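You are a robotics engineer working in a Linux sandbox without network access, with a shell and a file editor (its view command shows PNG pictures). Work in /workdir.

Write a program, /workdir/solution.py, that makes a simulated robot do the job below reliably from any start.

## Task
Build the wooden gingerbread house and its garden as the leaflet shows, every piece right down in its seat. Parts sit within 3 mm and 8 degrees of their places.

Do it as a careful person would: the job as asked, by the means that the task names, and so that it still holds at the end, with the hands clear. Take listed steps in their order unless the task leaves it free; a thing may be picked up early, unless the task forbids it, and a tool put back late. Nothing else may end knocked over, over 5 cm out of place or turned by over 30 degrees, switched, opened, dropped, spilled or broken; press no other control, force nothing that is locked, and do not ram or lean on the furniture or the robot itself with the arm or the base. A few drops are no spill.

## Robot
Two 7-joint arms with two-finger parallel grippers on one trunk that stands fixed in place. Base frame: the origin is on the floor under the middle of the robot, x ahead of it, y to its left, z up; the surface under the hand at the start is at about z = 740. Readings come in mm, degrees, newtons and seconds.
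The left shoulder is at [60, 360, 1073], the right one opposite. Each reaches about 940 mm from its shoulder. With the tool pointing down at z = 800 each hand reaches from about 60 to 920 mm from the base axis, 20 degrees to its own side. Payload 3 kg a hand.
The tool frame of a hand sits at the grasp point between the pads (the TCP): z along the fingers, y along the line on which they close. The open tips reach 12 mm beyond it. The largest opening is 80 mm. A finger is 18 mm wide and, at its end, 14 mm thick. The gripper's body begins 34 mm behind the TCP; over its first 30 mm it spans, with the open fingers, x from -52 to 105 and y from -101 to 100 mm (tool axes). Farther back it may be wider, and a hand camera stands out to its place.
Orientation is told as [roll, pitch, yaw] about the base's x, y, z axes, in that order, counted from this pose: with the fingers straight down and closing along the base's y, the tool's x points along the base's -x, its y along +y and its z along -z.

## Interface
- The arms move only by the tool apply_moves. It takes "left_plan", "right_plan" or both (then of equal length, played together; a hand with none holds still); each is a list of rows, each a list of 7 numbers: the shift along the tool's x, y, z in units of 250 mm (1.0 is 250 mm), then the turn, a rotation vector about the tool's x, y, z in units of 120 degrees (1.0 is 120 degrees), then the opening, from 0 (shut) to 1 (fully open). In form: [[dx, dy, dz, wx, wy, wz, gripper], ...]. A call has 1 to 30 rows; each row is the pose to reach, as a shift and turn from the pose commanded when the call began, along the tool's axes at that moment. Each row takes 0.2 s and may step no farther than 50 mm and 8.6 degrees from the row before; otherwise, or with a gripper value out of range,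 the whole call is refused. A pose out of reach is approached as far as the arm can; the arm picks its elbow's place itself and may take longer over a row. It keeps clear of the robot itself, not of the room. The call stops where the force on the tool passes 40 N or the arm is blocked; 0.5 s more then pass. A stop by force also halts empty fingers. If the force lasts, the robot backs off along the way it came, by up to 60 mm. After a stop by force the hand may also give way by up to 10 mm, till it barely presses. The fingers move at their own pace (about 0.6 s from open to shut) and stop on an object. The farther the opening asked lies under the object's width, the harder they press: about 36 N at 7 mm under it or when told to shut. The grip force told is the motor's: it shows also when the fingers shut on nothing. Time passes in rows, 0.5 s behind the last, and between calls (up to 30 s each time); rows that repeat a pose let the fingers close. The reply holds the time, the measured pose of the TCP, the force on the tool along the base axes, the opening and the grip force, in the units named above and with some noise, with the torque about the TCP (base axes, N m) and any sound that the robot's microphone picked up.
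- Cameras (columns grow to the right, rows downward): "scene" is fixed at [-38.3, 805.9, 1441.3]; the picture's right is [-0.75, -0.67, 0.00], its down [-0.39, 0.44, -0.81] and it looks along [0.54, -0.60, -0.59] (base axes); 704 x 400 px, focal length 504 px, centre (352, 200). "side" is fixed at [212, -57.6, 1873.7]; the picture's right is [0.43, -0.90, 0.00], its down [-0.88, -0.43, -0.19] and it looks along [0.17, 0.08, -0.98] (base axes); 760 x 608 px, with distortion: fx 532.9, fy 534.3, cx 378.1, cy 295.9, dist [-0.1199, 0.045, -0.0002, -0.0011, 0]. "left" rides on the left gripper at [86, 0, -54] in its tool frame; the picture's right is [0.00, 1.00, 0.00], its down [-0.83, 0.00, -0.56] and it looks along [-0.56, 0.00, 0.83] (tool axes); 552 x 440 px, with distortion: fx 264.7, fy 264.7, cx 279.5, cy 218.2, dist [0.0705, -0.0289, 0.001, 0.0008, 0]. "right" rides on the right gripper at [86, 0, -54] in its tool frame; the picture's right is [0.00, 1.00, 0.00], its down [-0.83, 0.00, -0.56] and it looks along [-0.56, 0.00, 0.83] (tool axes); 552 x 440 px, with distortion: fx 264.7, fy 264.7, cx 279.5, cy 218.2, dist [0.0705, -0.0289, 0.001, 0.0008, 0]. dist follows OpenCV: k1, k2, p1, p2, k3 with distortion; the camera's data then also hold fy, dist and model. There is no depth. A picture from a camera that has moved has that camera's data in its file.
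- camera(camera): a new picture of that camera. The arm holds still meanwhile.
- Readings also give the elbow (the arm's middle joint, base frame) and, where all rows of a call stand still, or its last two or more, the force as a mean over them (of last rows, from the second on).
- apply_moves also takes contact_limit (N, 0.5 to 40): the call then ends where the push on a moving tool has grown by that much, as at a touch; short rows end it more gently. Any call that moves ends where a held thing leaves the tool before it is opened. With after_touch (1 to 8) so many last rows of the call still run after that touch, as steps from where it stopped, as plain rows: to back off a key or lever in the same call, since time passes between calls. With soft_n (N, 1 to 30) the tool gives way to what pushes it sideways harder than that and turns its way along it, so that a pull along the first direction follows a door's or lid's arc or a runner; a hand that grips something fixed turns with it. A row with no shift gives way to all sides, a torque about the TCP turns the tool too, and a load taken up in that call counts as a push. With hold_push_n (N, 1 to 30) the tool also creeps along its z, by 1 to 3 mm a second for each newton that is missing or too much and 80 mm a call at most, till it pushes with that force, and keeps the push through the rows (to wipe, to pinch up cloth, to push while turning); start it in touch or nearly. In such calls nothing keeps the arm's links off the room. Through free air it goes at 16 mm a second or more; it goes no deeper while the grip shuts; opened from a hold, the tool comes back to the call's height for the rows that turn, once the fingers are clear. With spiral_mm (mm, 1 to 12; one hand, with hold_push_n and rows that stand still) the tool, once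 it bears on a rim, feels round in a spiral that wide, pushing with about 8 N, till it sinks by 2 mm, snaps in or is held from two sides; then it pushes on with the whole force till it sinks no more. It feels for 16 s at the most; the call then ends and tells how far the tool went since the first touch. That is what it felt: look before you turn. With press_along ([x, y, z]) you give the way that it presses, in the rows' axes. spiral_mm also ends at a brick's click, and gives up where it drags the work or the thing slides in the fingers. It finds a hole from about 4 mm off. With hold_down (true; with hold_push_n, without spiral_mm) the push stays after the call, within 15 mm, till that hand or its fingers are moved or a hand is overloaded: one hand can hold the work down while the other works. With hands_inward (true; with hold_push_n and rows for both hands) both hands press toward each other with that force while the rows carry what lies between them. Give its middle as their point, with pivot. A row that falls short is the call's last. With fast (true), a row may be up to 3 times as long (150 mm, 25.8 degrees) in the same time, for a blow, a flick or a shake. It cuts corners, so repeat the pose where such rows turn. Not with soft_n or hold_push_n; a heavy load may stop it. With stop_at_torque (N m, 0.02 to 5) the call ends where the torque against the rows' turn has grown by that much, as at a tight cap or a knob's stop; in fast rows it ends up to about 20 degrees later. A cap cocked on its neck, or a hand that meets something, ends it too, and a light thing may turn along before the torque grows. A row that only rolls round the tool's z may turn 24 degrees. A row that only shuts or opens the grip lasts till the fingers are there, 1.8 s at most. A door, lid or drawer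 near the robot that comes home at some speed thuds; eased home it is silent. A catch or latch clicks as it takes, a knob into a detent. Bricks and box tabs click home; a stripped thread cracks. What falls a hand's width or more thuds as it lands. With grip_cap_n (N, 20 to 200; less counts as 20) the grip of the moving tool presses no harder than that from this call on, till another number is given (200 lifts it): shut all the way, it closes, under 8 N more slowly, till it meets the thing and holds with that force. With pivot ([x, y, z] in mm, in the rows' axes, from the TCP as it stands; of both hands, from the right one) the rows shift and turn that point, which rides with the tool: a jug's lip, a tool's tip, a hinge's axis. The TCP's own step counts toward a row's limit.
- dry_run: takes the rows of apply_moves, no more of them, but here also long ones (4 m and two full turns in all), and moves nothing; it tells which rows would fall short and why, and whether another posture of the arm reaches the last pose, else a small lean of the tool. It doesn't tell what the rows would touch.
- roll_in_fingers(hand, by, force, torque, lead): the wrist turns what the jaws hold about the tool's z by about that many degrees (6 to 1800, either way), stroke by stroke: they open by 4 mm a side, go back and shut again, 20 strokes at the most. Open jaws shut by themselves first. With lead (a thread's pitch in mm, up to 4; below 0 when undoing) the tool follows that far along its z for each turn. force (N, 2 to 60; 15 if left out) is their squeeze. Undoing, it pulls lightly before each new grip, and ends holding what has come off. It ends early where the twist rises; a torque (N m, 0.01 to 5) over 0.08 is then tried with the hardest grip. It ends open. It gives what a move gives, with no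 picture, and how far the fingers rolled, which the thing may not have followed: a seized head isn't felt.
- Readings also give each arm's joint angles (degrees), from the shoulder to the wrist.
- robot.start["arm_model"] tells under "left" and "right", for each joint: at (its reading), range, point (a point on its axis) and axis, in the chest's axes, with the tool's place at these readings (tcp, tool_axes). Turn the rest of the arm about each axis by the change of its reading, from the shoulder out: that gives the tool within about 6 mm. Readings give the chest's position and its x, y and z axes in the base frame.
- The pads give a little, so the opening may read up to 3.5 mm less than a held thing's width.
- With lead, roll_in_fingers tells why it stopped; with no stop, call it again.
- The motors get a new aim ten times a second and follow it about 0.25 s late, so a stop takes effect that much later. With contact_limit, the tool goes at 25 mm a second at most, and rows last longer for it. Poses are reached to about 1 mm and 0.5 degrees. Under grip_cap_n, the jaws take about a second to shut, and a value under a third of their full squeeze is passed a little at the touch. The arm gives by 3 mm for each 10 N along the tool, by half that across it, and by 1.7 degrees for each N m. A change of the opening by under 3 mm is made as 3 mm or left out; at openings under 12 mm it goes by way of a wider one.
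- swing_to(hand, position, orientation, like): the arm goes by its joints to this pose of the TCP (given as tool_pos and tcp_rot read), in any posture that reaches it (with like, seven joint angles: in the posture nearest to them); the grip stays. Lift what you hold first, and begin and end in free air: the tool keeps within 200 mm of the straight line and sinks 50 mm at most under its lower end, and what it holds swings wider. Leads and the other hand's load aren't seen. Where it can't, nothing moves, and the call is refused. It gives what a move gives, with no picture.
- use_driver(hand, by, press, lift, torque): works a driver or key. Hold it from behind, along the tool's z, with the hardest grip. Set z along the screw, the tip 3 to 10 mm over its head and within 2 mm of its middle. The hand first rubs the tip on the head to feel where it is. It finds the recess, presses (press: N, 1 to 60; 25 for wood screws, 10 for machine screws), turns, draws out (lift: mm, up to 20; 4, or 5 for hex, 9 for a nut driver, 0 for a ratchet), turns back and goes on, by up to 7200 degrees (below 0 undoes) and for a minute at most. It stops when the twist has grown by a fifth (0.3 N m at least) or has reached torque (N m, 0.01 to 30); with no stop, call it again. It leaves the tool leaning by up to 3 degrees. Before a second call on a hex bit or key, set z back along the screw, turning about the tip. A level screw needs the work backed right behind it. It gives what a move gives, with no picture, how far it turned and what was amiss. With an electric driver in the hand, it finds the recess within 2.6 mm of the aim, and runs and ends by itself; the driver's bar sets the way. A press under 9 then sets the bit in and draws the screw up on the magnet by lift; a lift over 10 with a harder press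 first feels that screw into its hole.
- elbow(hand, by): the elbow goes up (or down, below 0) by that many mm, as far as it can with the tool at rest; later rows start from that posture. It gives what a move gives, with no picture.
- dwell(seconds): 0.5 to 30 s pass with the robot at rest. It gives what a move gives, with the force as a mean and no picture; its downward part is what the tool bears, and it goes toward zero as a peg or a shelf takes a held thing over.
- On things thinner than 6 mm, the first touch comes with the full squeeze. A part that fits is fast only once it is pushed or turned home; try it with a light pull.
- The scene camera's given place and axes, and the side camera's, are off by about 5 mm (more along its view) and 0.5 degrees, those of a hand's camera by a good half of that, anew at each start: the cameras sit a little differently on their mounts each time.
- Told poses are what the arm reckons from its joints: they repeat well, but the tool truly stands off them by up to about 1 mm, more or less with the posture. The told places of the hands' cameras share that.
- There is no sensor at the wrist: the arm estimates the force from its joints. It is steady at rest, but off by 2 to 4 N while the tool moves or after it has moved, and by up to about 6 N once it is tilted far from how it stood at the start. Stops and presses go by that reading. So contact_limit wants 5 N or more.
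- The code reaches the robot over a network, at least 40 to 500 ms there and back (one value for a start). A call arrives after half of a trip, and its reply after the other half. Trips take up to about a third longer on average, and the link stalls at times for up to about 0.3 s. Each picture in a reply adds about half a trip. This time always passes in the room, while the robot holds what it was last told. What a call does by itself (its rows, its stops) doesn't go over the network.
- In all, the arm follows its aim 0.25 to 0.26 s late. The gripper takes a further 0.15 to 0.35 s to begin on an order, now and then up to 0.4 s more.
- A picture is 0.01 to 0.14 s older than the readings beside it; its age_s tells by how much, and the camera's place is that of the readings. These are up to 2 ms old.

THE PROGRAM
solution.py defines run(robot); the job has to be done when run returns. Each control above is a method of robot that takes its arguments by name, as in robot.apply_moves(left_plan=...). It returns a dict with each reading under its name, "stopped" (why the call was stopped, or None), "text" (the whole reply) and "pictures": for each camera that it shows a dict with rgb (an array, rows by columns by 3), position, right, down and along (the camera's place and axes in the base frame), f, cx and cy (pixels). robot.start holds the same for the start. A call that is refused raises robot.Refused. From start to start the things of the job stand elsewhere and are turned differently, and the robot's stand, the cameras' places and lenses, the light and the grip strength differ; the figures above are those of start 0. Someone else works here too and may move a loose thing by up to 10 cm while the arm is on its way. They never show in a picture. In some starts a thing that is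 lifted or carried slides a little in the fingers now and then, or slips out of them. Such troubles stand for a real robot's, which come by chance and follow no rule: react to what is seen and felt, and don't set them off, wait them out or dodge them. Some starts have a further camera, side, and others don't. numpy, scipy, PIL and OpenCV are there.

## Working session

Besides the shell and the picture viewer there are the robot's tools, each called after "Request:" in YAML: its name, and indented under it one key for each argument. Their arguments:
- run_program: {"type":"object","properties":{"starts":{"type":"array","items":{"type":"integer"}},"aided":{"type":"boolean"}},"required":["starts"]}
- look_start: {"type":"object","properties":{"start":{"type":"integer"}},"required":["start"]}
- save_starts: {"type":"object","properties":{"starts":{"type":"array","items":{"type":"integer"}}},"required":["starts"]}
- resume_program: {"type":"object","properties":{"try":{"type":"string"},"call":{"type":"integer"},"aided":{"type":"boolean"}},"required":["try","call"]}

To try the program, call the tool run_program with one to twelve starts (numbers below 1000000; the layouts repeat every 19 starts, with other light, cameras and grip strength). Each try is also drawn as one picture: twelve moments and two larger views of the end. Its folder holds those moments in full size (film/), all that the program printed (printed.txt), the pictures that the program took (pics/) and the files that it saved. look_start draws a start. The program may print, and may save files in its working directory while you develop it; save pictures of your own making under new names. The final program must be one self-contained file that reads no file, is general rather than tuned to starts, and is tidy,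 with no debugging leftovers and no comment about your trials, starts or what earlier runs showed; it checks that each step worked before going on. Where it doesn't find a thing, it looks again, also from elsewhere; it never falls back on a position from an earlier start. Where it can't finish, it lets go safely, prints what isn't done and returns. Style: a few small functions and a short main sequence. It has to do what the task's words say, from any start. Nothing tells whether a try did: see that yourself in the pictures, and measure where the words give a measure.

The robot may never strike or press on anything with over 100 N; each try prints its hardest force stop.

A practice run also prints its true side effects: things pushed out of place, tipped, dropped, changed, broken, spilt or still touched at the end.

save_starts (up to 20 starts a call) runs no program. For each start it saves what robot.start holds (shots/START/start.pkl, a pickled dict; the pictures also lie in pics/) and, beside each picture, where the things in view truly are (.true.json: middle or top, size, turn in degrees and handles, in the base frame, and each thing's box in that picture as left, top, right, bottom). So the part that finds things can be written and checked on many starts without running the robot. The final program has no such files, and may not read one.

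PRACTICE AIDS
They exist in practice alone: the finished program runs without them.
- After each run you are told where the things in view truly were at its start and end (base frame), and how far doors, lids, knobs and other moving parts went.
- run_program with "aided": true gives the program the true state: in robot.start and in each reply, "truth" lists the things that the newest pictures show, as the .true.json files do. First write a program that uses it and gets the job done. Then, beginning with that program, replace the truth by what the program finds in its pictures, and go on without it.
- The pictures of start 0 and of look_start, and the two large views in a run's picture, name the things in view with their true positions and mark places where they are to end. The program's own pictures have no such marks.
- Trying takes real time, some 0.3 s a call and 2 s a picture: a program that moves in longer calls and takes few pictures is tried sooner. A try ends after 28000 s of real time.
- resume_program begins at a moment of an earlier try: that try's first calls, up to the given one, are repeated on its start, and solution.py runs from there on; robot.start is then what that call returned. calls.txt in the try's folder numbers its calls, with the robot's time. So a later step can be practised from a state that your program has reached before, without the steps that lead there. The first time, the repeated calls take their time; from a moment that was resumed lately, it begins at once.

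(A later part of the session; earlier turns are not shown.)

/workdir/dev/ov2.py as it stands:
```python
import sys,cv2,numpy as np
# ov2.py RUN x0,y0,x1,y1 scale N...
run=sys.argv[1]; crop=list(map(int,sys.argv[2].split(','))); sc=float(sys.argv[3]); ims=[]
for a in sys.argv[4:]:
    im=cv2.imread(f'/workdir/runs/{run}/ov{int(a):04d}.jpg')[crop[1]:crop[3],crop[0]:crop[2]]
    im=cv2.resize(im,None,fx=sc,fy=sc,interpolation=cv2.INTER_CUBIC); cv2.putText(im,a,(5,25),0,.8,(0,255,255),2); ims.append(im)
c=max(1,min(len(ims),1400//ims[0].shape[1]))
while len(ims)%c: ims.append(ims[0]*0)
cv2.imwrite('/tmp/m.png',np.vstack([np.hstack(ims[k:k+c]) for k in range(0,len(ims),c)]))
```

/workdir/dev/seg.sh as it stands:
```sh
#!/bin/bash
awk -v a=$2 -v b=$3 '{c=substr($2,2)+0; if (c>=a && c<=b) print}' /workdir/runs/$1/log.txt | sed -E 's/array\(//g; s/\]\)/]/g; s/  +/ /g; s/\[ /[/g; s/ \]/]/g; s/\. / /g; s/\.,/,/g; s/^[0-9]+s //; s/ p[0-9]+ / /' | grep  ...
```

View /tmp/m.png

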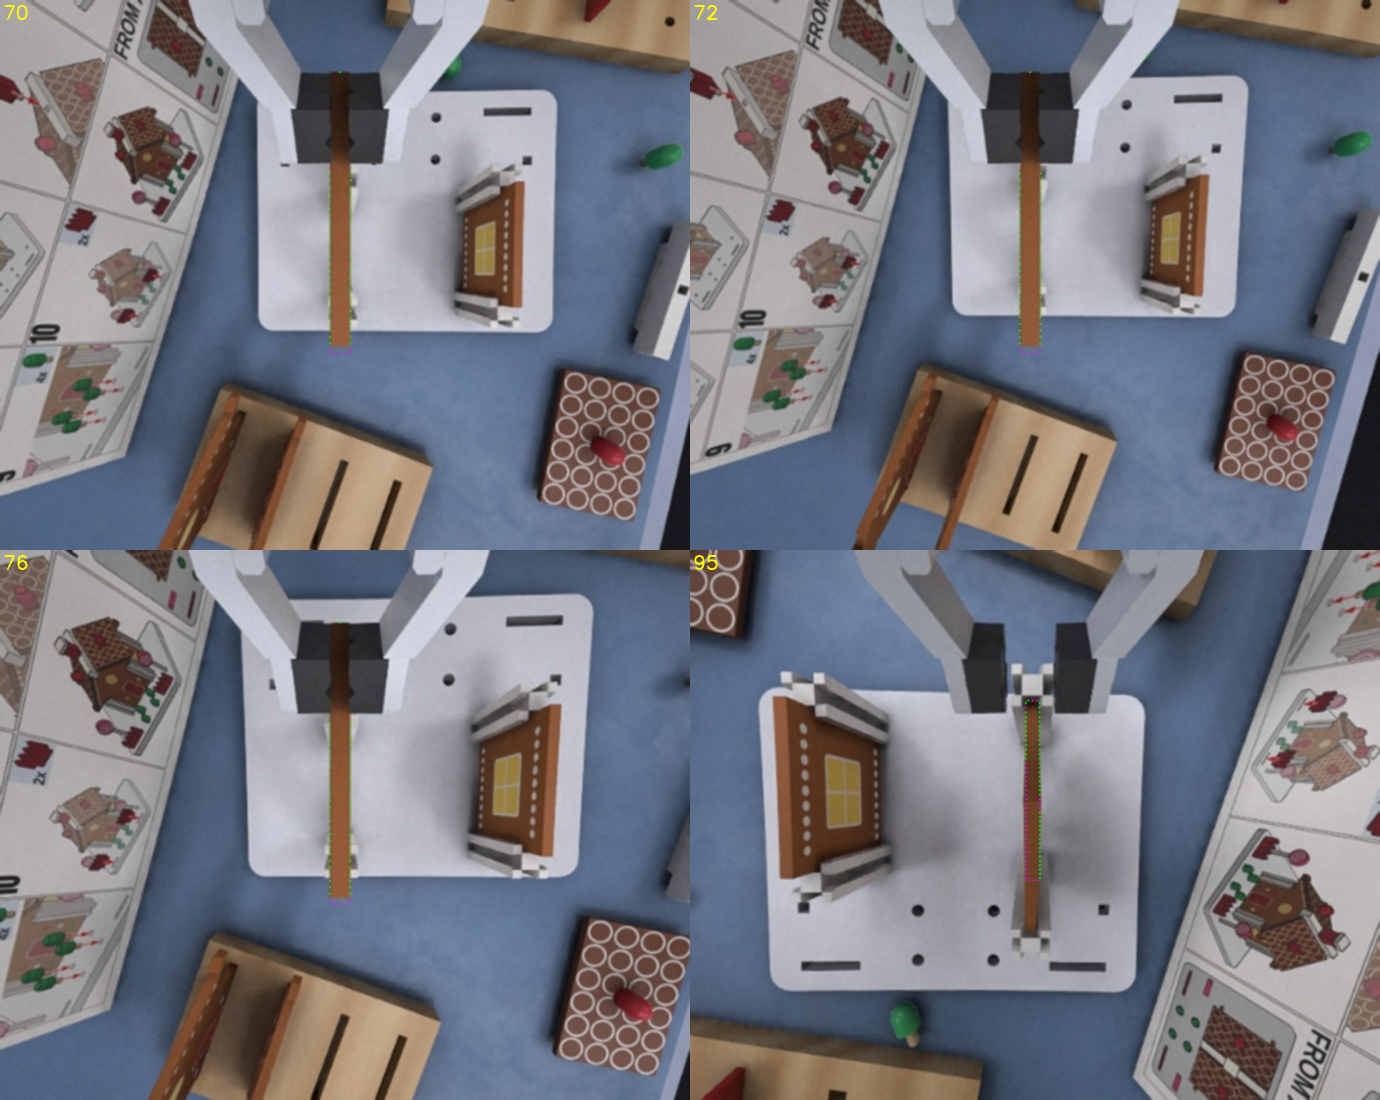

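```bash
cd /workdir/dev; ./seg.sh 011_start4 775 790 'follow|refit'; ./seg.sh 011_start3 380 430 'follow|refit'; ./seg.sh 011_start3 540 562 'follow|refit|poised'; ./seg.sh 011_start4 465 516 'follow|poised'; grep -h ' load ' ../runs/009_*/log.txt | head -3; python ov2.py 011_start3 330,130,780,560 1.03 $(./seg.sh 011_start3 380 402 | grep load | sed 's/.*#//' | head -3) $(./seg.sh 011_start3 540 556 | grep load | sed 's/.*#//' | head -3)
```

```text
c778 gripped gumdrop 16.5 [-0.02 -0.2 0.24 0.24 -0.32 0.35] 
c782 load gumdrop [-0.07 -0.02 0.17 -0 -0.1 0.] 0.47 [-3.01 0 2 0.02 3.28 -0.01] 0.64 #252
c783 LEG gumdrop left 1.7 18 0.25 [-3.45 -0 16.37 0.02 -23.6 -0.] goal 
c785 load gumdrop [-0.06 -0.02 0.04 0.05 0.02 -0.02] 0.66 [-0.2 -0.02 0.14 0.05 0.2 -0.02] 0.66 #254
c787 load gumdrop [-0.06 0.01 -0.01 -0.02 -0.01 0.01] 0.15 [-1.31 0.02 1.02 -0.03 -1.51 0.01] 0.2 #256
c788 stop apply_moves stopped in row 1 (left hand): the held thing left the tool; the commanded pose is now the measured one [-2.1, 0.0, 1.8] 
c788 TROUBLE the gumdrop slipped out of the fingers 
c388 gripped chimney 23.7 [-0.05 -0.78 0 -0.32 -0.38 -0.27] 
c391 load chimney [-0.36 0.01 -0.15 0.25 -0.11 0.12] 0.47 [-1.26 0.01 0.52 0.41 11.21 -0.24] 0.69 #138
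c392 LEG chimney right 3.9 24 2 [-6.02 0.01 28.25 -89.09 0.96 155.89] goal 
c395 load chimney [-0.18 -0.02 0.03 -0.07 -1.57 0.43] 0.54 [0.71 0.12 -0.83 0.65 -6.47 2.06] 0.7 #139
c396 LEG chimney right 4.9 24 2 [-5.56 0.08 27.26 97.37 -3.47 -150.08] goal 
c399 load chimney [0.04 -0.04 -0.07 0.26 0.24 -0.3] 0.57 [1.14 -0.02 -1.01 0.01 -3.06 -0.48] 0.63 #142
c401 load chimney [0.07 -0.02 -0.05 0.05 -0.05 -0.05] 0.58 [0.16 -0.02 -0.1 -0.01 -0.19 -0.23] 0.62 #145
c406 poised chimney [0.1 0.08 13.81 -0.09 -0.08 -0.15] 
c407 pushed chimney False [-0.71 -0.81 10.63 -0.28 -0.29 -0.2] 
c410 load chimney [0.02 -0.02 -0.01 -0.09 0.1 0.04] 0.58 [0.47 -0.06 -0.25 -1.02 -0.19 -2.33] 0.64 #148
c412 poised chimney [0.02 0.25 14.04 0.08 -0.1 0.29] 
c413 pushed chimney False [-0.69 -1.05 10.94 0.08 -0.1 0.29] 
c416 load chimney [-0.06 -0.05 0.03 -0.23 -0.02 -0.11] 0.59 [-0.11 -0.06 0.05 -0.24 -0.08 -0.12] 0.59 #151
c421 poised chimney [-0.45 0.84 14.03 0.21 0.16 -0.26] 
c422 pushed chimney False [-0.91 -0.72 11.34 0.05 0.05 -0.23] 
c425 load chimney [-0 -0.02 -0.02 0.01 -0.27 0.05] 0.57 [2.57 -0.11 -2.15 -0.64 -0.62 -1.43] 0.66 #154
c430 poised chimney [1.5 -0.13 13.57 0.02 -0.09 -0.14] 
c540 gripped gumdrop 17.0 [-0.15 -0.03 0.48 0.13 -0.05 0.14] 
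c544 load gumdrop [-0.06 -0.05 -0.09 0.03 -0.01 -0.03] 0.21 [0.77 0.03 -2.33 -0.01 2.11 0.01] 0.74 #189
c546 load gumdrop [-0.01 0.03 0.12 0 0.14 0.] 0.68 [0.02 0.05 0.17 -0.01 0.73 0.02] 0.7 #191
c549 pushed gumdrop False [-0.06 0.24 12.09 -0.09 0.16 0.06] 
c552 load gumdrop [0.01 0 0.02 0.01 0.11 -0.] 0.66 [-0.24 -0.02 0.3 0.02 0.61 -0.01] 0.68 #193
c556 pushed gumdrop False [0.18 0 12.56 -0.1 0.14 0.13] 
c559 load gumdrop [-0.02 0.03 0.02 -0.02 0.09 0.02] 0.66 [0.01 0.06 0.03 -0.06 0.34 0.06] 0.66 #195
c467 gripped gumdrop 6.8 [-0.15 -0.15 -0.3 -0.13 -0.36 -0.17] 
c470 load gumdrop [0.32 0.02 0.4 -0.72 -0.1 0.49] 0.6 [-0.62 -0.01 0.83 0.27 1.38 0.46] 0.62 #170
c473 load gumdrop [-0.15 0.01 -0.2 -0.2 1.34 -0.03] 0.71 [0.05 0.01 -0.44 -0.21 1.86 -0.03] 0.64 #171
c474 stop dry_run left hand would fall short: row 7 (row 7: the arm is stretched; short by 19.0 mm and 3.0 degrees; another posture of the arm reach None 
c475 LEG gumdrop right 24.3 8 2 [-8.73 -1.56 -13.02 5.6 -76.5 8.49] hand 
c477 load gumdrop [0.05 0 0.08 -0 -0.55 -0.31] 0.67 [-0.06 0 0.29 -0.02 -1.17 -0.2] 0.64 #172
c481 refit gumdrop [0.91 0.08 1.07 0.31 0.29 0.01] 0.74 #173
c483 refit gumdrop [0.01 -0.08 0.58 -0.32 -0.37 -0.11] 0.8 #174
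c491 gripped gumdrop 16.5 [0.08 -0.27 0.86 0.07 -0.16 0.34] 
c495 load gumdrop [-0.13 0.04 0.12 -0.02 -0.05 -0.01] 0.73 [-0.48 0.07 0.62 -0.02 -2.05 -0.01] 0.76 #175
c498 LEG gumdrop left 14.2 18 0.25 [-0.45 -0.04 15.34 -0.02 19.89 -0.] hole 
c500 load gumdrop [-0.12 -0.01 0.17 0 -0.17 0.] 0.76 [0.12 -0 0.19 0 -1.33 0.] 0.78 #176
c502 load gumdrop [-0 0.03 0.05 -0.01 0.1 -0.01] 0.57 [-2.87 0.03 2.2 -0.02 1.71 -0.] 0.64 #178
c509 pushed gumdrop True [0.28 -0.24 -0.37 0.07 0.04 0.04] 
c513 refit gumdrop [0.13 -0.17 -0.59 -0.08 0.06 0.01] 0.58 #181
c513 left gumdrop 0.58 [0.13 -0.17 -0.59 -0.08 0.06 0.01] 
c516 LEG gumdrop right 10.0 18 0.25 [0 0 16.68 0 -37 0.] goal 
157s c58 p23 load post [ 0.09  0.05  0.14 -0.07  0.53  0.  ] 0.88 [-0.09  0.05  0.26 -0.06  0.78  0.02] 0.87  #20
158s c60 p24 load post [-0.02 -0.01  0.05 -0.03  0.13  0.05] 0.84 [-0.04 -0.02  0.13 -0.03  0.11  0.08] 0.85  #22
189s c83 p28 load post [-0.22  0.07  0.12 -0.08  0.26  0.1 ] 0.86 [-0.44  0.07  0.26 -0.08  0.49  0.09] 0.87  #30
```

View /tmp/m.png

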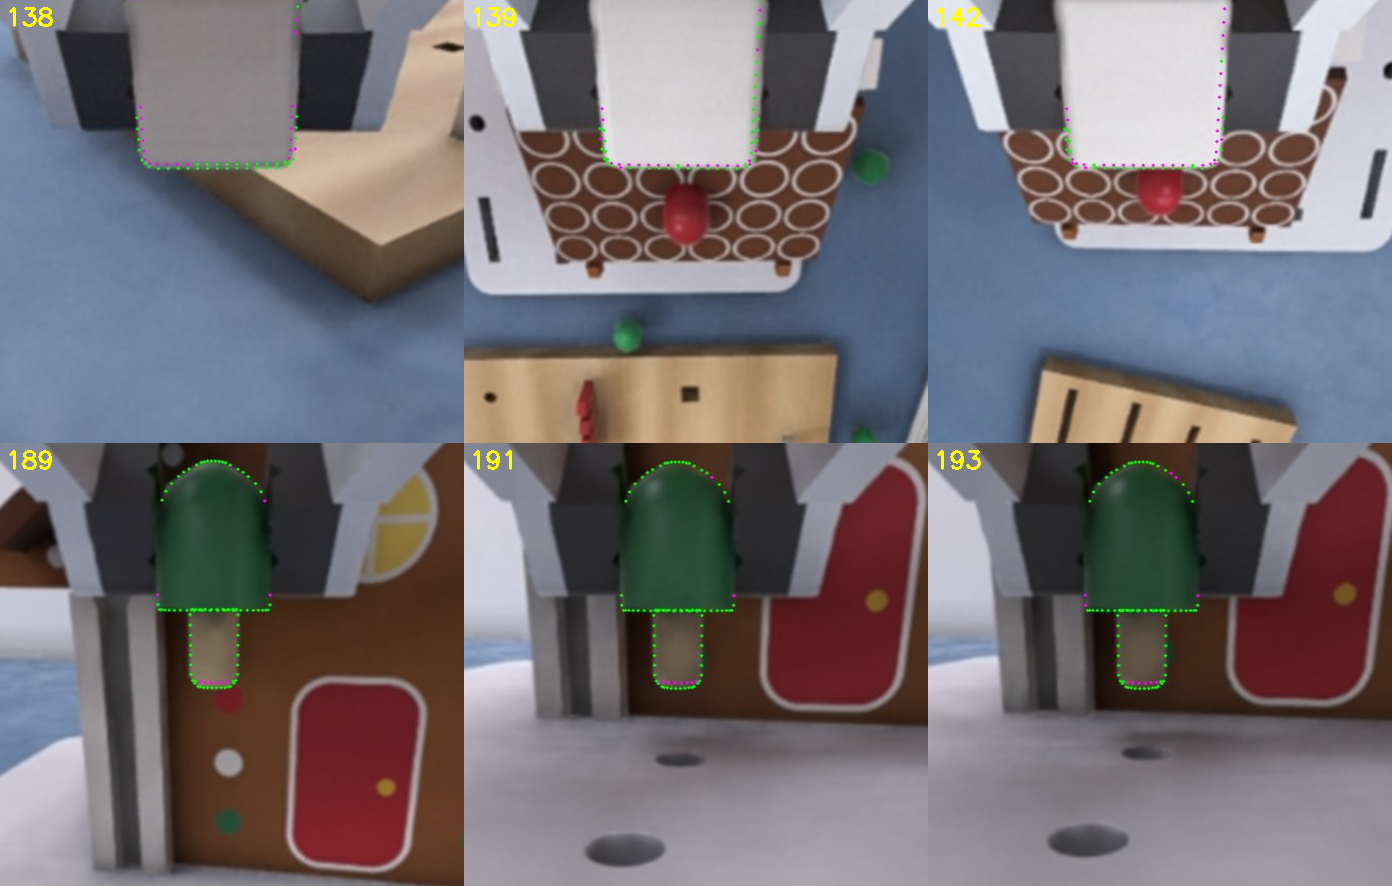

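```bash
cd /workdir/dev; wc -l p*.py d_debug.py; cat p1_geo.py p2_models.py
```

```text
   211 p1_geo.py
   150 p2_models.py
   342 p3_vision.py
   145 p4_arm.py
   412 p5_plan.py
   327 p6_site.py
   324 p7_task.py
    70 d_debug.py
  1981 total
"""Builds the wooden gingerbread house and its garden in the leaflet's order.

Lengths are in mm and angles in degrees; poses are 4 x 4 matrices in the base frame unless named otherwise.
"""
import collections
import contextlib
import copy
import dataclasses
import functools
import itertools

import cv2
import numpy as np
from scipy.spatial import ConvexHull
from scipy.spatial.transform import Rotation

X, Y, Z = np.eye(3)
RANDOM = np.random.default_rng(0)


class Trouble(Exception):
    """A step did not work out."""


class Slip(Trouble):
    """A held part is no longer in the fingers."""


# ---------------------------------------------------------------- poses and solids

def pose(position=(0, 0, 0), rotation=None):
    result = np.eye(4)
    result[:3, 3] = position
    if rotation is not None:
        result[:3, :3] = rotation
    return result


def shift(x=0.0, y=0.0, z=0.0):
    return pose((x, y, z))


def turn(axis, degrees):
    return pose(rotation=cv2.Rodrigues(np.radians(degrees) * np.asarray(axis, float))[0])


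def inverse(frame):
    return pose(-frame[:3, :3].T @ frame[:3, 3], frame[:3, :3].T)


def apply(frame, points):
    return points @ frame[:3, :3].T + frame[:3, 3]


def twist(frame):
    """The shift and the rotation vector of a pose."""
    return np.r_[frame[:3, 3], Rotation.from_matrix(frame[:3, :3]).as_rotvec(degrees=True)]


def untwist(six):
    return shift(*six[:3]) @ turn(six[3:], 1)


def unit(vectors):
    return vectors / (np.linalg.norm(vectors, axis=-1, keepdims=True) + 1e-12)


def dot(a, b):
    return np.einsum('...i,...i->...', a, b)


def box(xs, ys, zs):
    return np.array(list(itertools.product(*[(-s, s) if np.isscalar(s) else s for s in (xs, ys, zs)])), float)


def slab(outline, half=3.0):
    """A plate with this outline in x and z."""
    return np.array([(x, y, z) for x, z in outline for y in (-half, half)], float)


def circle(x, y, radius, corners=24):
    angles = np.arange(corners) * 2 * np.pi / corners
    return np.c_[x + radius * np.cos(angles), y + radius * np.sin(angles)]


def rectangle(x, y, half_x, half_y):
    return np.array([(-1, -1), (1, -1), (1, 1), (-1, 1)]) * (half_x, half_y) + (x, y)


def lathe(profile):
    return np.array([(*point, z) for radius, z in profile for point in circle(0, 0, radius)])


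def dome(radius, foot, top):
    return lathe([(radius, foot)] + [(radius * np.cos(a), top - radius + radius * np.sin(a))
                                     for a in np.radians([0, 18, 36, 54, 72, 86])])


def peg(half_x, half_y, length, chamfer=1.0):
    return np.r_[box(half_x, half_y, (chamfer - length, 0)), box(half_x - chamfer, half_y - chamfer, (-length, 0))]


class Solids:
    """A union of convex bodies, each given by its corners."""

    def __init__(self, bodies):
        self.hulls = [ConvexHull(corners) for corners in bodies]
        planes = [np.unique(hull.equations.round(5) + 0.0, axis=0) for hull in self.hulls]
        self.planes = np.concatenate(planes)
        self.first = np.cumsum([0] + [len(p) for p in planes[:-1]])
        self.corners = np.concatenate([hull.points[hull.vertices] for hull in self.hulls])
        self.middle = (self.corners.min(0) + self.corners.max(0)) / 2
        self.radius = np.linalg.norm(self.corners - self.middle, axis=1).max()

    def distances(self, points):
        """Each point's distance from each body, below zero inside."""
        return np.maximum.reduceat(points @ self.planes[:, :3].T + self.planes[:, 3], self.first, axis=1)

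    def entry(self, eye, points, margin=-0.15):
        """After what share of the way from the eye to each point these bodies, grown by the margin, are met; else 1."""
        rays = points - eye
        share = np.clip(dot(self.middle - eye, rays) / dot(rays, rays), 0, 1)
        near = np.linalg.norm(eye + rays * share[:, None] - self.middle, axis=1) < self.radius + 3
        rate = rays[near] @ self.planes[:, :3].T + 1e-9
        cross = -(self.planes[:, :3] @ eye + self.planes[:, 3] - margin) / rate
        enter = np.maximum.reduceat(np.where(rate < 0, cross, 0), self.first, axis=1)
        leave = np.minimum.reduceat(np.where(rate > 0, cross, 1), self.first, axis=1)
        result = np.ones(len(points))
        result[near] = np.where(enter < leave, enter, 1).min(1, initial=1)
        return result


class Shape(Solids):
    """Coloured bodies and the marks on them, with points spread over their faces and edges.

    A mark is (frame, outline, sign): an anticlockwise outline in that frame's x-y plane, with
    sign 1 where its inside is the lighter and -1 where it is the darker.
    """

    def __init__(self, bodies, marks=(), step=2.0):
        super().__init__([corners for _, corners in bodies])
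        self.step = step
        faces = [self._face_points(k, colour) for k, (colour, _) in enumerate(bodies)]
        self.points, self.normals, self.colours = map(np.concatenate, zip(*faces))
        edges = [self._edge_points(k) for k in range(len(bodies))] + [self._mark_points(*mark) for mark in marks]
        self.edges, self.tangents, self.left, self.right, self.signs = map(np.concatenate, zip(*edges))
        self.steps, self.colour = np.full(len(self.edges), step), np.bincount(self.colours).argmax()
        self.cloud = np.r_[self.corners, self.edges[self.signs == 0], self.points]
        self.cloud = self.cloud[np.unique(np.round(self.cloud / 3), axis=0, return_index=True)[1]]

    def resting(self, down):
        """The pose in which the shape rests on the plane z = 0 with about this side down."""
        centre = np.average([hull.points.mean(0) for hull in self.hulls], 0, [hull.volume for hull in self.hulls])
        planes = ConvexHull(self.corners).equations
        depths = -(planes[:, :3] @ centre + planes[:, 3])
        face = np.argmax(planes[:, :3] @ down / depths)
        rotation = Rotation.align_vectors([-Z], [planes[face, :3]])[0].as_matrix()
        return pose(depths[face] * Z - rotation @ centre, rotation)

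    def _others(self, k, points):
        return np.delete(self.distances(points), k, axis=1).min(1, initial=9)

    def _face_points(self, k, colour):
        hull = self.hulls[k]
        triangles = hull.points[hull.simplices]
        areas = np.linalg.norm(np.cross(triangles[:, 1] - triangles[:, 0], triangles[:, 2] - triangles[:, 0]), axis=1)
        faces = RANDOM.choice(len(areas), int(hull.area / (2 * self.step) ** 2) + 1, p=areas / areas.sum())
        points = np.einsum('nk,nki->ni', RANDOM.dirichlet([1, 1, 1], len(faces)), triangles[faces])
        normals = hull.equations[faces, :3]
        keep = self._others(k, points + 0.1 * normals) > 0
        return points[keep], normals[keep], np.full(keep.sum(), colour)

    def _along(self, a, b):
        count = max(1, round(np.linalg.norm(b - a) / self.step))
        return [(a + (b - a) * (i + 0.5) / count, unit(b - a)) for i in range(count)]

    def _edge_points(self, k):
        hull, rows = self.hulls[k], []
        for face, (corners, neighbours) in enumerate(zip(hull.simplices, hull.neighbors)):
            for opposite, other in enumerate(neighbours):
                left, right = hull.equations[[face, other], :3]
                if other > face and left @ right < 0.9999:
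                    rows += [(*sample, left, right) for sample in self._along(*hull.points[np.delete(corners, opposite)])]
        points, tangents, left, right = map(np.array, zip(*rows))
        keep = self._others(k, points) > -0.05
        for face, other in ((left, right), (right, left)):
            beyond = points + 0.3 * unit(other - face * dot(face, other)[:, None])
            keep &= (self._others(k, beyond - 0.1 * face) > 0) | (self._others(k, beyond + 0.1 * face) < 0)
        return points[keep], tangents[keep], left[keep], right[keep], np.zeros(keep.sum())

    def _mark_points(self, frame, outline, sign):
        corners = apply(frame, np.c_[outline, np.zeros(len(outline))])
        rows = [sample for a, b in zip(corners, np.roll(corners, -1, 0)) for sample in self._along(a, b)]
        points, tangents = map(np.array, zip(*rows))
        normals = np.tile(frame[:3, 2], (len(points), 1))
        return points, tangents, normals, normals, np.full(len(points), float(sign))


class Assembly(Shape):
    """Shapes that move as one, each given with its pose in the whole."""

    def __init__(self, members):
        Solids.__init__(self, [apply(frame, hull.points) for shape, frame in members for hull in shape.hulls])
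        self.colour = members[0][0].colour
        for names, carry in ((('points', 'edges', 'cloud'), apply),
                             (('normals', 'tangents', 'left', 'right'), lambda frame, rows: rows @ frame[:3, :3].T),
                             (('colours', 'signs', 'steps'), lambda frame, rows: rows)):
            for name in names:
                setattr(self, name, np.concatenate([carry(frame, getattr(shape, name)) for shape, frame in members]))


# ---------------------------------------------------------------- the kit

TABLE_Z = 740.0
DECK = 18.0                     # thickness of the base board, the tray and the rack
SLOPE = 35.0                    # of the roof
WHITE, WOOD, BROWN, ICED, RED, PINK, GREEN, BLACK = range(8)
CHROMAS = np.array([(0.2, -0.21, 0.1), (0.36, -0.46, 0.1), (0.6, -0.62, 0.16), (0.44, -0.32, 0.17),
                    (1.1, -0.27, 0.32), (0.7, 0.0, 0.3), (-0.55, -0.55, 0.32)])    # log r/g, log b/g against the table; spread
HALF_TURNS = [turn(Z, a) for a in (0, 180)]
QUARTER_TURNS = [turn(Z, a) for a in (0, 90, 180, 270)]
FACES = [turn(Z, a) @ shift(y=-3) @ turn(X, 90) for a in (0, 180)]


def mirrored(corners):
    return [corners, corners * (-1, 1, 1)]


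def post_shape():
    column = np.r_[box((3.4, 10), (3.4, 10), (0, 68.5)), box((4.9, 10), (4.9, 10), (0, 70))]
    return Shape([(WHITE, box(5, 5, (0, 70))), (WHITE, peg(6, 6, 12))]
                 + [(WHITE, apply(quarter, column)) for quarter in QUARTER_TURNS])


def wall_shape():
    plate = slab([(-37.5, 0), (37.5, 0), (39.5, 2), (39.5, 86), (-39.5, 86), (-39.5, 2)])
    dots = [circle(x, z, 2.4, 8) for x in np.arange(-4, 5) * 7.0 for z in (7.5, 77)]
    return Shape([(BROWN, plate)], [(face, mark, 1) for face in FACES for mark in dots + [rectangle(0, 45, 19.8, 17.4)]])


def gable_shape():
    bodies = [slab([(-47.5, 0), (47.5, 0), (49.5, 2), (49.5, 72), (-49.5, 72), (-49.5, 2)]), box(7.4, 3, (72, 119.3))]
    bodies += mirrored(slab([(7.4, 72), (86.6, 72), (7.4, 127.5)]))
    bodies += mirrored(slab([(77.6, 72), (90, 72), (90, 81.2), (83.1, 86), (77.6, 78.3)]))
    dots = [circle(side * (14.1 + 7.05 * k), 117.5 - 4.93 * k, 2.4, 8) for k in range(9) for side in (-1, 1)]
    dots += [circle(0, 84.5, 12.2), circle(-30, 30, 4, 12), circle(30, 30, 4, 12)]
    return Shape([(BROWN, body) for body in bodies], [(face, mark, 1) for face in FACES for mark in dots])


def beam_shape():
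    keel = np.r_[box(7, 41.5, (-3, 0)), box(7, 39.5, (-6, 0))]
    return Shape([(WHITE, box(7, 60, (0, 20))), (WHITE, keel)], [(shift(z=20), rectangle(0, 0, 3.85, 3.85), -1)])


def roof_shape():
    keel = np.r_[box(30, 41.5, (-3, 0)), box(30, 39.5, (-6, 0))]
    rings = [(shift(z=6), circle(x, y, radius, 16), sign) for x in np.arange(-31.5, 32, 21) for y in range(-50, 51, 20)
             for radius, sign in ((9.5, 1), (8.1, -1))]
    return Shape([(ICED, box(42, 60, (0, 6))), (ICED, keel), (RED, dome(9, 6, 26))], rings, 2.5)


def chimney_shape():
    cap = np.array([(*point, z) for x, y in rectangle(0, 0, 10, 10) for radius, z in ((1.2, 28), (2, 29.2), (2, 33.8), (1.2, 35))
                    for point in circle(x, y, radius, 8)])
    return Shape([(RED, box(10, 10, (0, 28))), (WHITE, cap), (WHITE, peg(3.5, 3.5, 11))], step=1.5)


def lollipop_shape():
    disc = apply(shift(z=63) @ turn(X, 90), lathe([(17, -5), (17, 5)]))
    return Shape([(PINK, disc), (WHITE, box(3.5, 3.5, (0, 47))), (WHITE, peg(3.5, 3.5, 12))], step=1.5)


def gumdrop_shape():
    body = lathe([(8.9, 0), (8.9, 11.8), (8.1, 14.6), (6.9, 17), (4.7, 18.9), (2.2, 20.2)])
    return Shape([(GREEN, body), (WOOD, lathe([(2.9, -12), (3.85, -11), (3.85, 0)]))], step=1.5)


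def fence_shape():
    pickets = [slab([(x - 5.5, 16), (x + 5.5, 16), (x + 5.5, 28), (x, 34), (x - 5.5, 28)]) for x in (-22.5, -7.5, 7.5, 22.5)]
    return Shape([(RED, body) for body in [box(28, 3, (0, 16)), peg(20, 3, 12)] + pickets], step=1.5)


def deck_shape(colour, outline, holes):
    plate = np.array([(*point, z) for point in outline for z in (-DECK, 0)])
    return Shape([(colour, plate)], [(pose(), hole, -1) for hole in holes], 3.0)


HOLES = {'post': rectangle(0, 0, 6.35, 6.35), 'lollipop': rectangle(0, 0, 3.85, 3.85),
         'chimney': rectangle(0, 0, 3.85, 3.85), 'gumdrop': circle(0, 0, 4.35, 12), 'fence': rectangle(0, 0, 20.35, 3.35),
         'wall': rectangle(0, 0, 39.85, 3.35), 'gable': rectangle(0, 0, 49.85, 3.35)}
ROOF_SEAT = shift(7.4, 0, 127.5) @ turn(Y, SLOPE) @ shift(x=43.2)
SEATS = {      # on the base board, in the leaflet's order; the garden lies toward -y
    'post': [shift(x, y) for y in (80, -10) for x in (-55, 55)],
    'wall': [shift(x, 35) @ turn(Z, 90) for x in (-55, 55)],
    'gable': [shift(0, y) for y in (80, -10)],
    'beam': [shift(0, 35, 119.3)],
    'roof': [shift(0, 35) @ half @ ROOF_SEAT for half in HALF_TURNS],
    'chimney': [shift(0, 35, 139.3)],
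    'lollipop': [shift(x, -45) for x in (-106, 106)],
    'gumdrop': [shift(x, y) for y in (-47, -83) for x in (-27, 27)],
    'fence': [shift(x, -87) for x in (-88, 88)]}
TRAY_SEATS = {'post': [shift(x, 35) for x in (-90, -30, 30, 90)], 'lollipop': [shift(x, 105) for x in (-50, 50)],
              'fence': [shift(x, -35) for x in (-75, 75)], 'chimney': [shift(0, -35)],
              'gumdrop': [shift(x, -105) for x in (-90, -30, 30, 90)]}
RACK_SEATS = {'wall': [shift(0, y, -13) for y in (-75, -25)], 'gable': [shift(0, y, -13) for y in (25, 75)]}


def holes(seats, kinds):
    return [HOLES[kind] + seat[:2, 3] for kind in kinds for seat in seats[kind]]


def board_shape():
    outline = np.concatenate([circle(x, y, 12) for x, y in rectangle(0, 0, 118, 93)])
    return deck_shape(WHITE, outline, holes(SEATS, ('post', 'lollipop', 'gumdrop', 'fence')))


def leaflet_shape():
    return Shape([(WHITE, apply(turn(X, 60), box(210, (0, 297), (-1, 0)))), (WHITE, box(210, (4, 190), (0, 2)))], step=6.0)


SHAPES = {'post': post_shape(), 'wall': wall_shape(), 'gable': gable_shape(), 'beam': beam_shape(), 'roof': roof_shape(),
          'chimney': chimney_shape(), 'lollipop': lollipop_shape(), 'gumdrop': gumdrop_shape(), 'fence': fence_shape(),
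          'board': board_shape(), 'leaflet': leaflet_shape(),
          'tray': deck_shape(WOOD, rectangle(0, 0, 120, 135), holes(TRAY_SEATS, TRAY_SEATS)),
          'rack': deck_shape(WOOD, rectangle(0, 0, 62.5, 100), holes(RACK_SEATS, RACK_SEATS))}
STOCK = {'board': [], 'tray': [(kind, seat) for kind in ('post', 'lollipop', 'fence') for seat in TRAY_SEATS[kind]],
         'rack': [(kind, seat) for kind in RACK_SEATS for seat in RACK_SEATS[kind]]}      # what each deck holds at first
FIXTURES = ('tray', 'rack', 'board', 'leaflet')
SYMMETRIES = {**dict.fromkeys(SEATS, HALF_TURNS), 'post': QUARTER_TURNS, 'chimney': QUARTER_TURNS,
              'gumdrop': [turn(Z, a) for a in range(0, 360, 10)]}
DOWN_SIDES = {**dict.fromkeys(('wall', 'gable', 'lollipop', 'fence'), [Y]),
              **dict.fromkeys(('post', 'beam', 'chimney'), [-Z, X, Z]),
              'gumdrop': [-Z, X], 'roof': [-Z, Z + 0.5 * X, Z + 0.35 * Y]}
RESTS = {**{kind: np.array([SHAPES[kind].resting(side) for side in sides]) for kind, sides in DOWN_SIDES.items()},
         **dict.fromkeys(STOCK, shift(z=DECK)[None]), 'leaflet': pose()[None]}


# ---------------------------------------------------------------- the hand

OPEN = 80.0
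DOWN = turn(Y, 180)             # the tool frame with the fingers straight down
MOUNT = shift(86, 0, -54) @ turn(Y, -34.2) @ turn(Z, 90)        # the hand's camera in the tool frame, as told
FINGER = Shape([(BLACK, box(9.3, (0, 14), (-7, 12))),
                (BLACK, np.r_[box(9.5, (8, 14), (-7, 0)), box(11, (12, 26), (-36, -22))])])
PALM = Shape([(BLACK, body) for body in (
    np.r_[box(22, 101, (-40, -34)), box(32, 104, (-112, -70))], box((-53, -28), 17, (-84, -43)), box(35, 92, (-152, -100)),
    slab([(73, -60), (92, -46), (110, -70), (90, -86)], 15), slab([(28, -86), (80, -68), (84, -78), (30, -99)], 7),
    lathe([(46, -100), (46, -295)]))], step=4.0)
WRIST = Solids([lathe([(30, -58), (58, -30), (65, 0), (58, 30), (30, 58)])[::3]])
PALM_FACE = Solids([box(22, 101, (-40, -34))])
PADS = Shape([(BLACK, apply(half, box(8.8, (39.8, 49), (-4.8, 9.9)))) for half in HALF_TURNS], step=1.0)       # when open


def finger_frames(width):
    return [half @ shift(y=width / 2) for half in HALF_TURNS]


def hand_bodies(width):
    return [(PALM, pose())] + [(FINGER, frame) for frame in finger_frames(width)]
```

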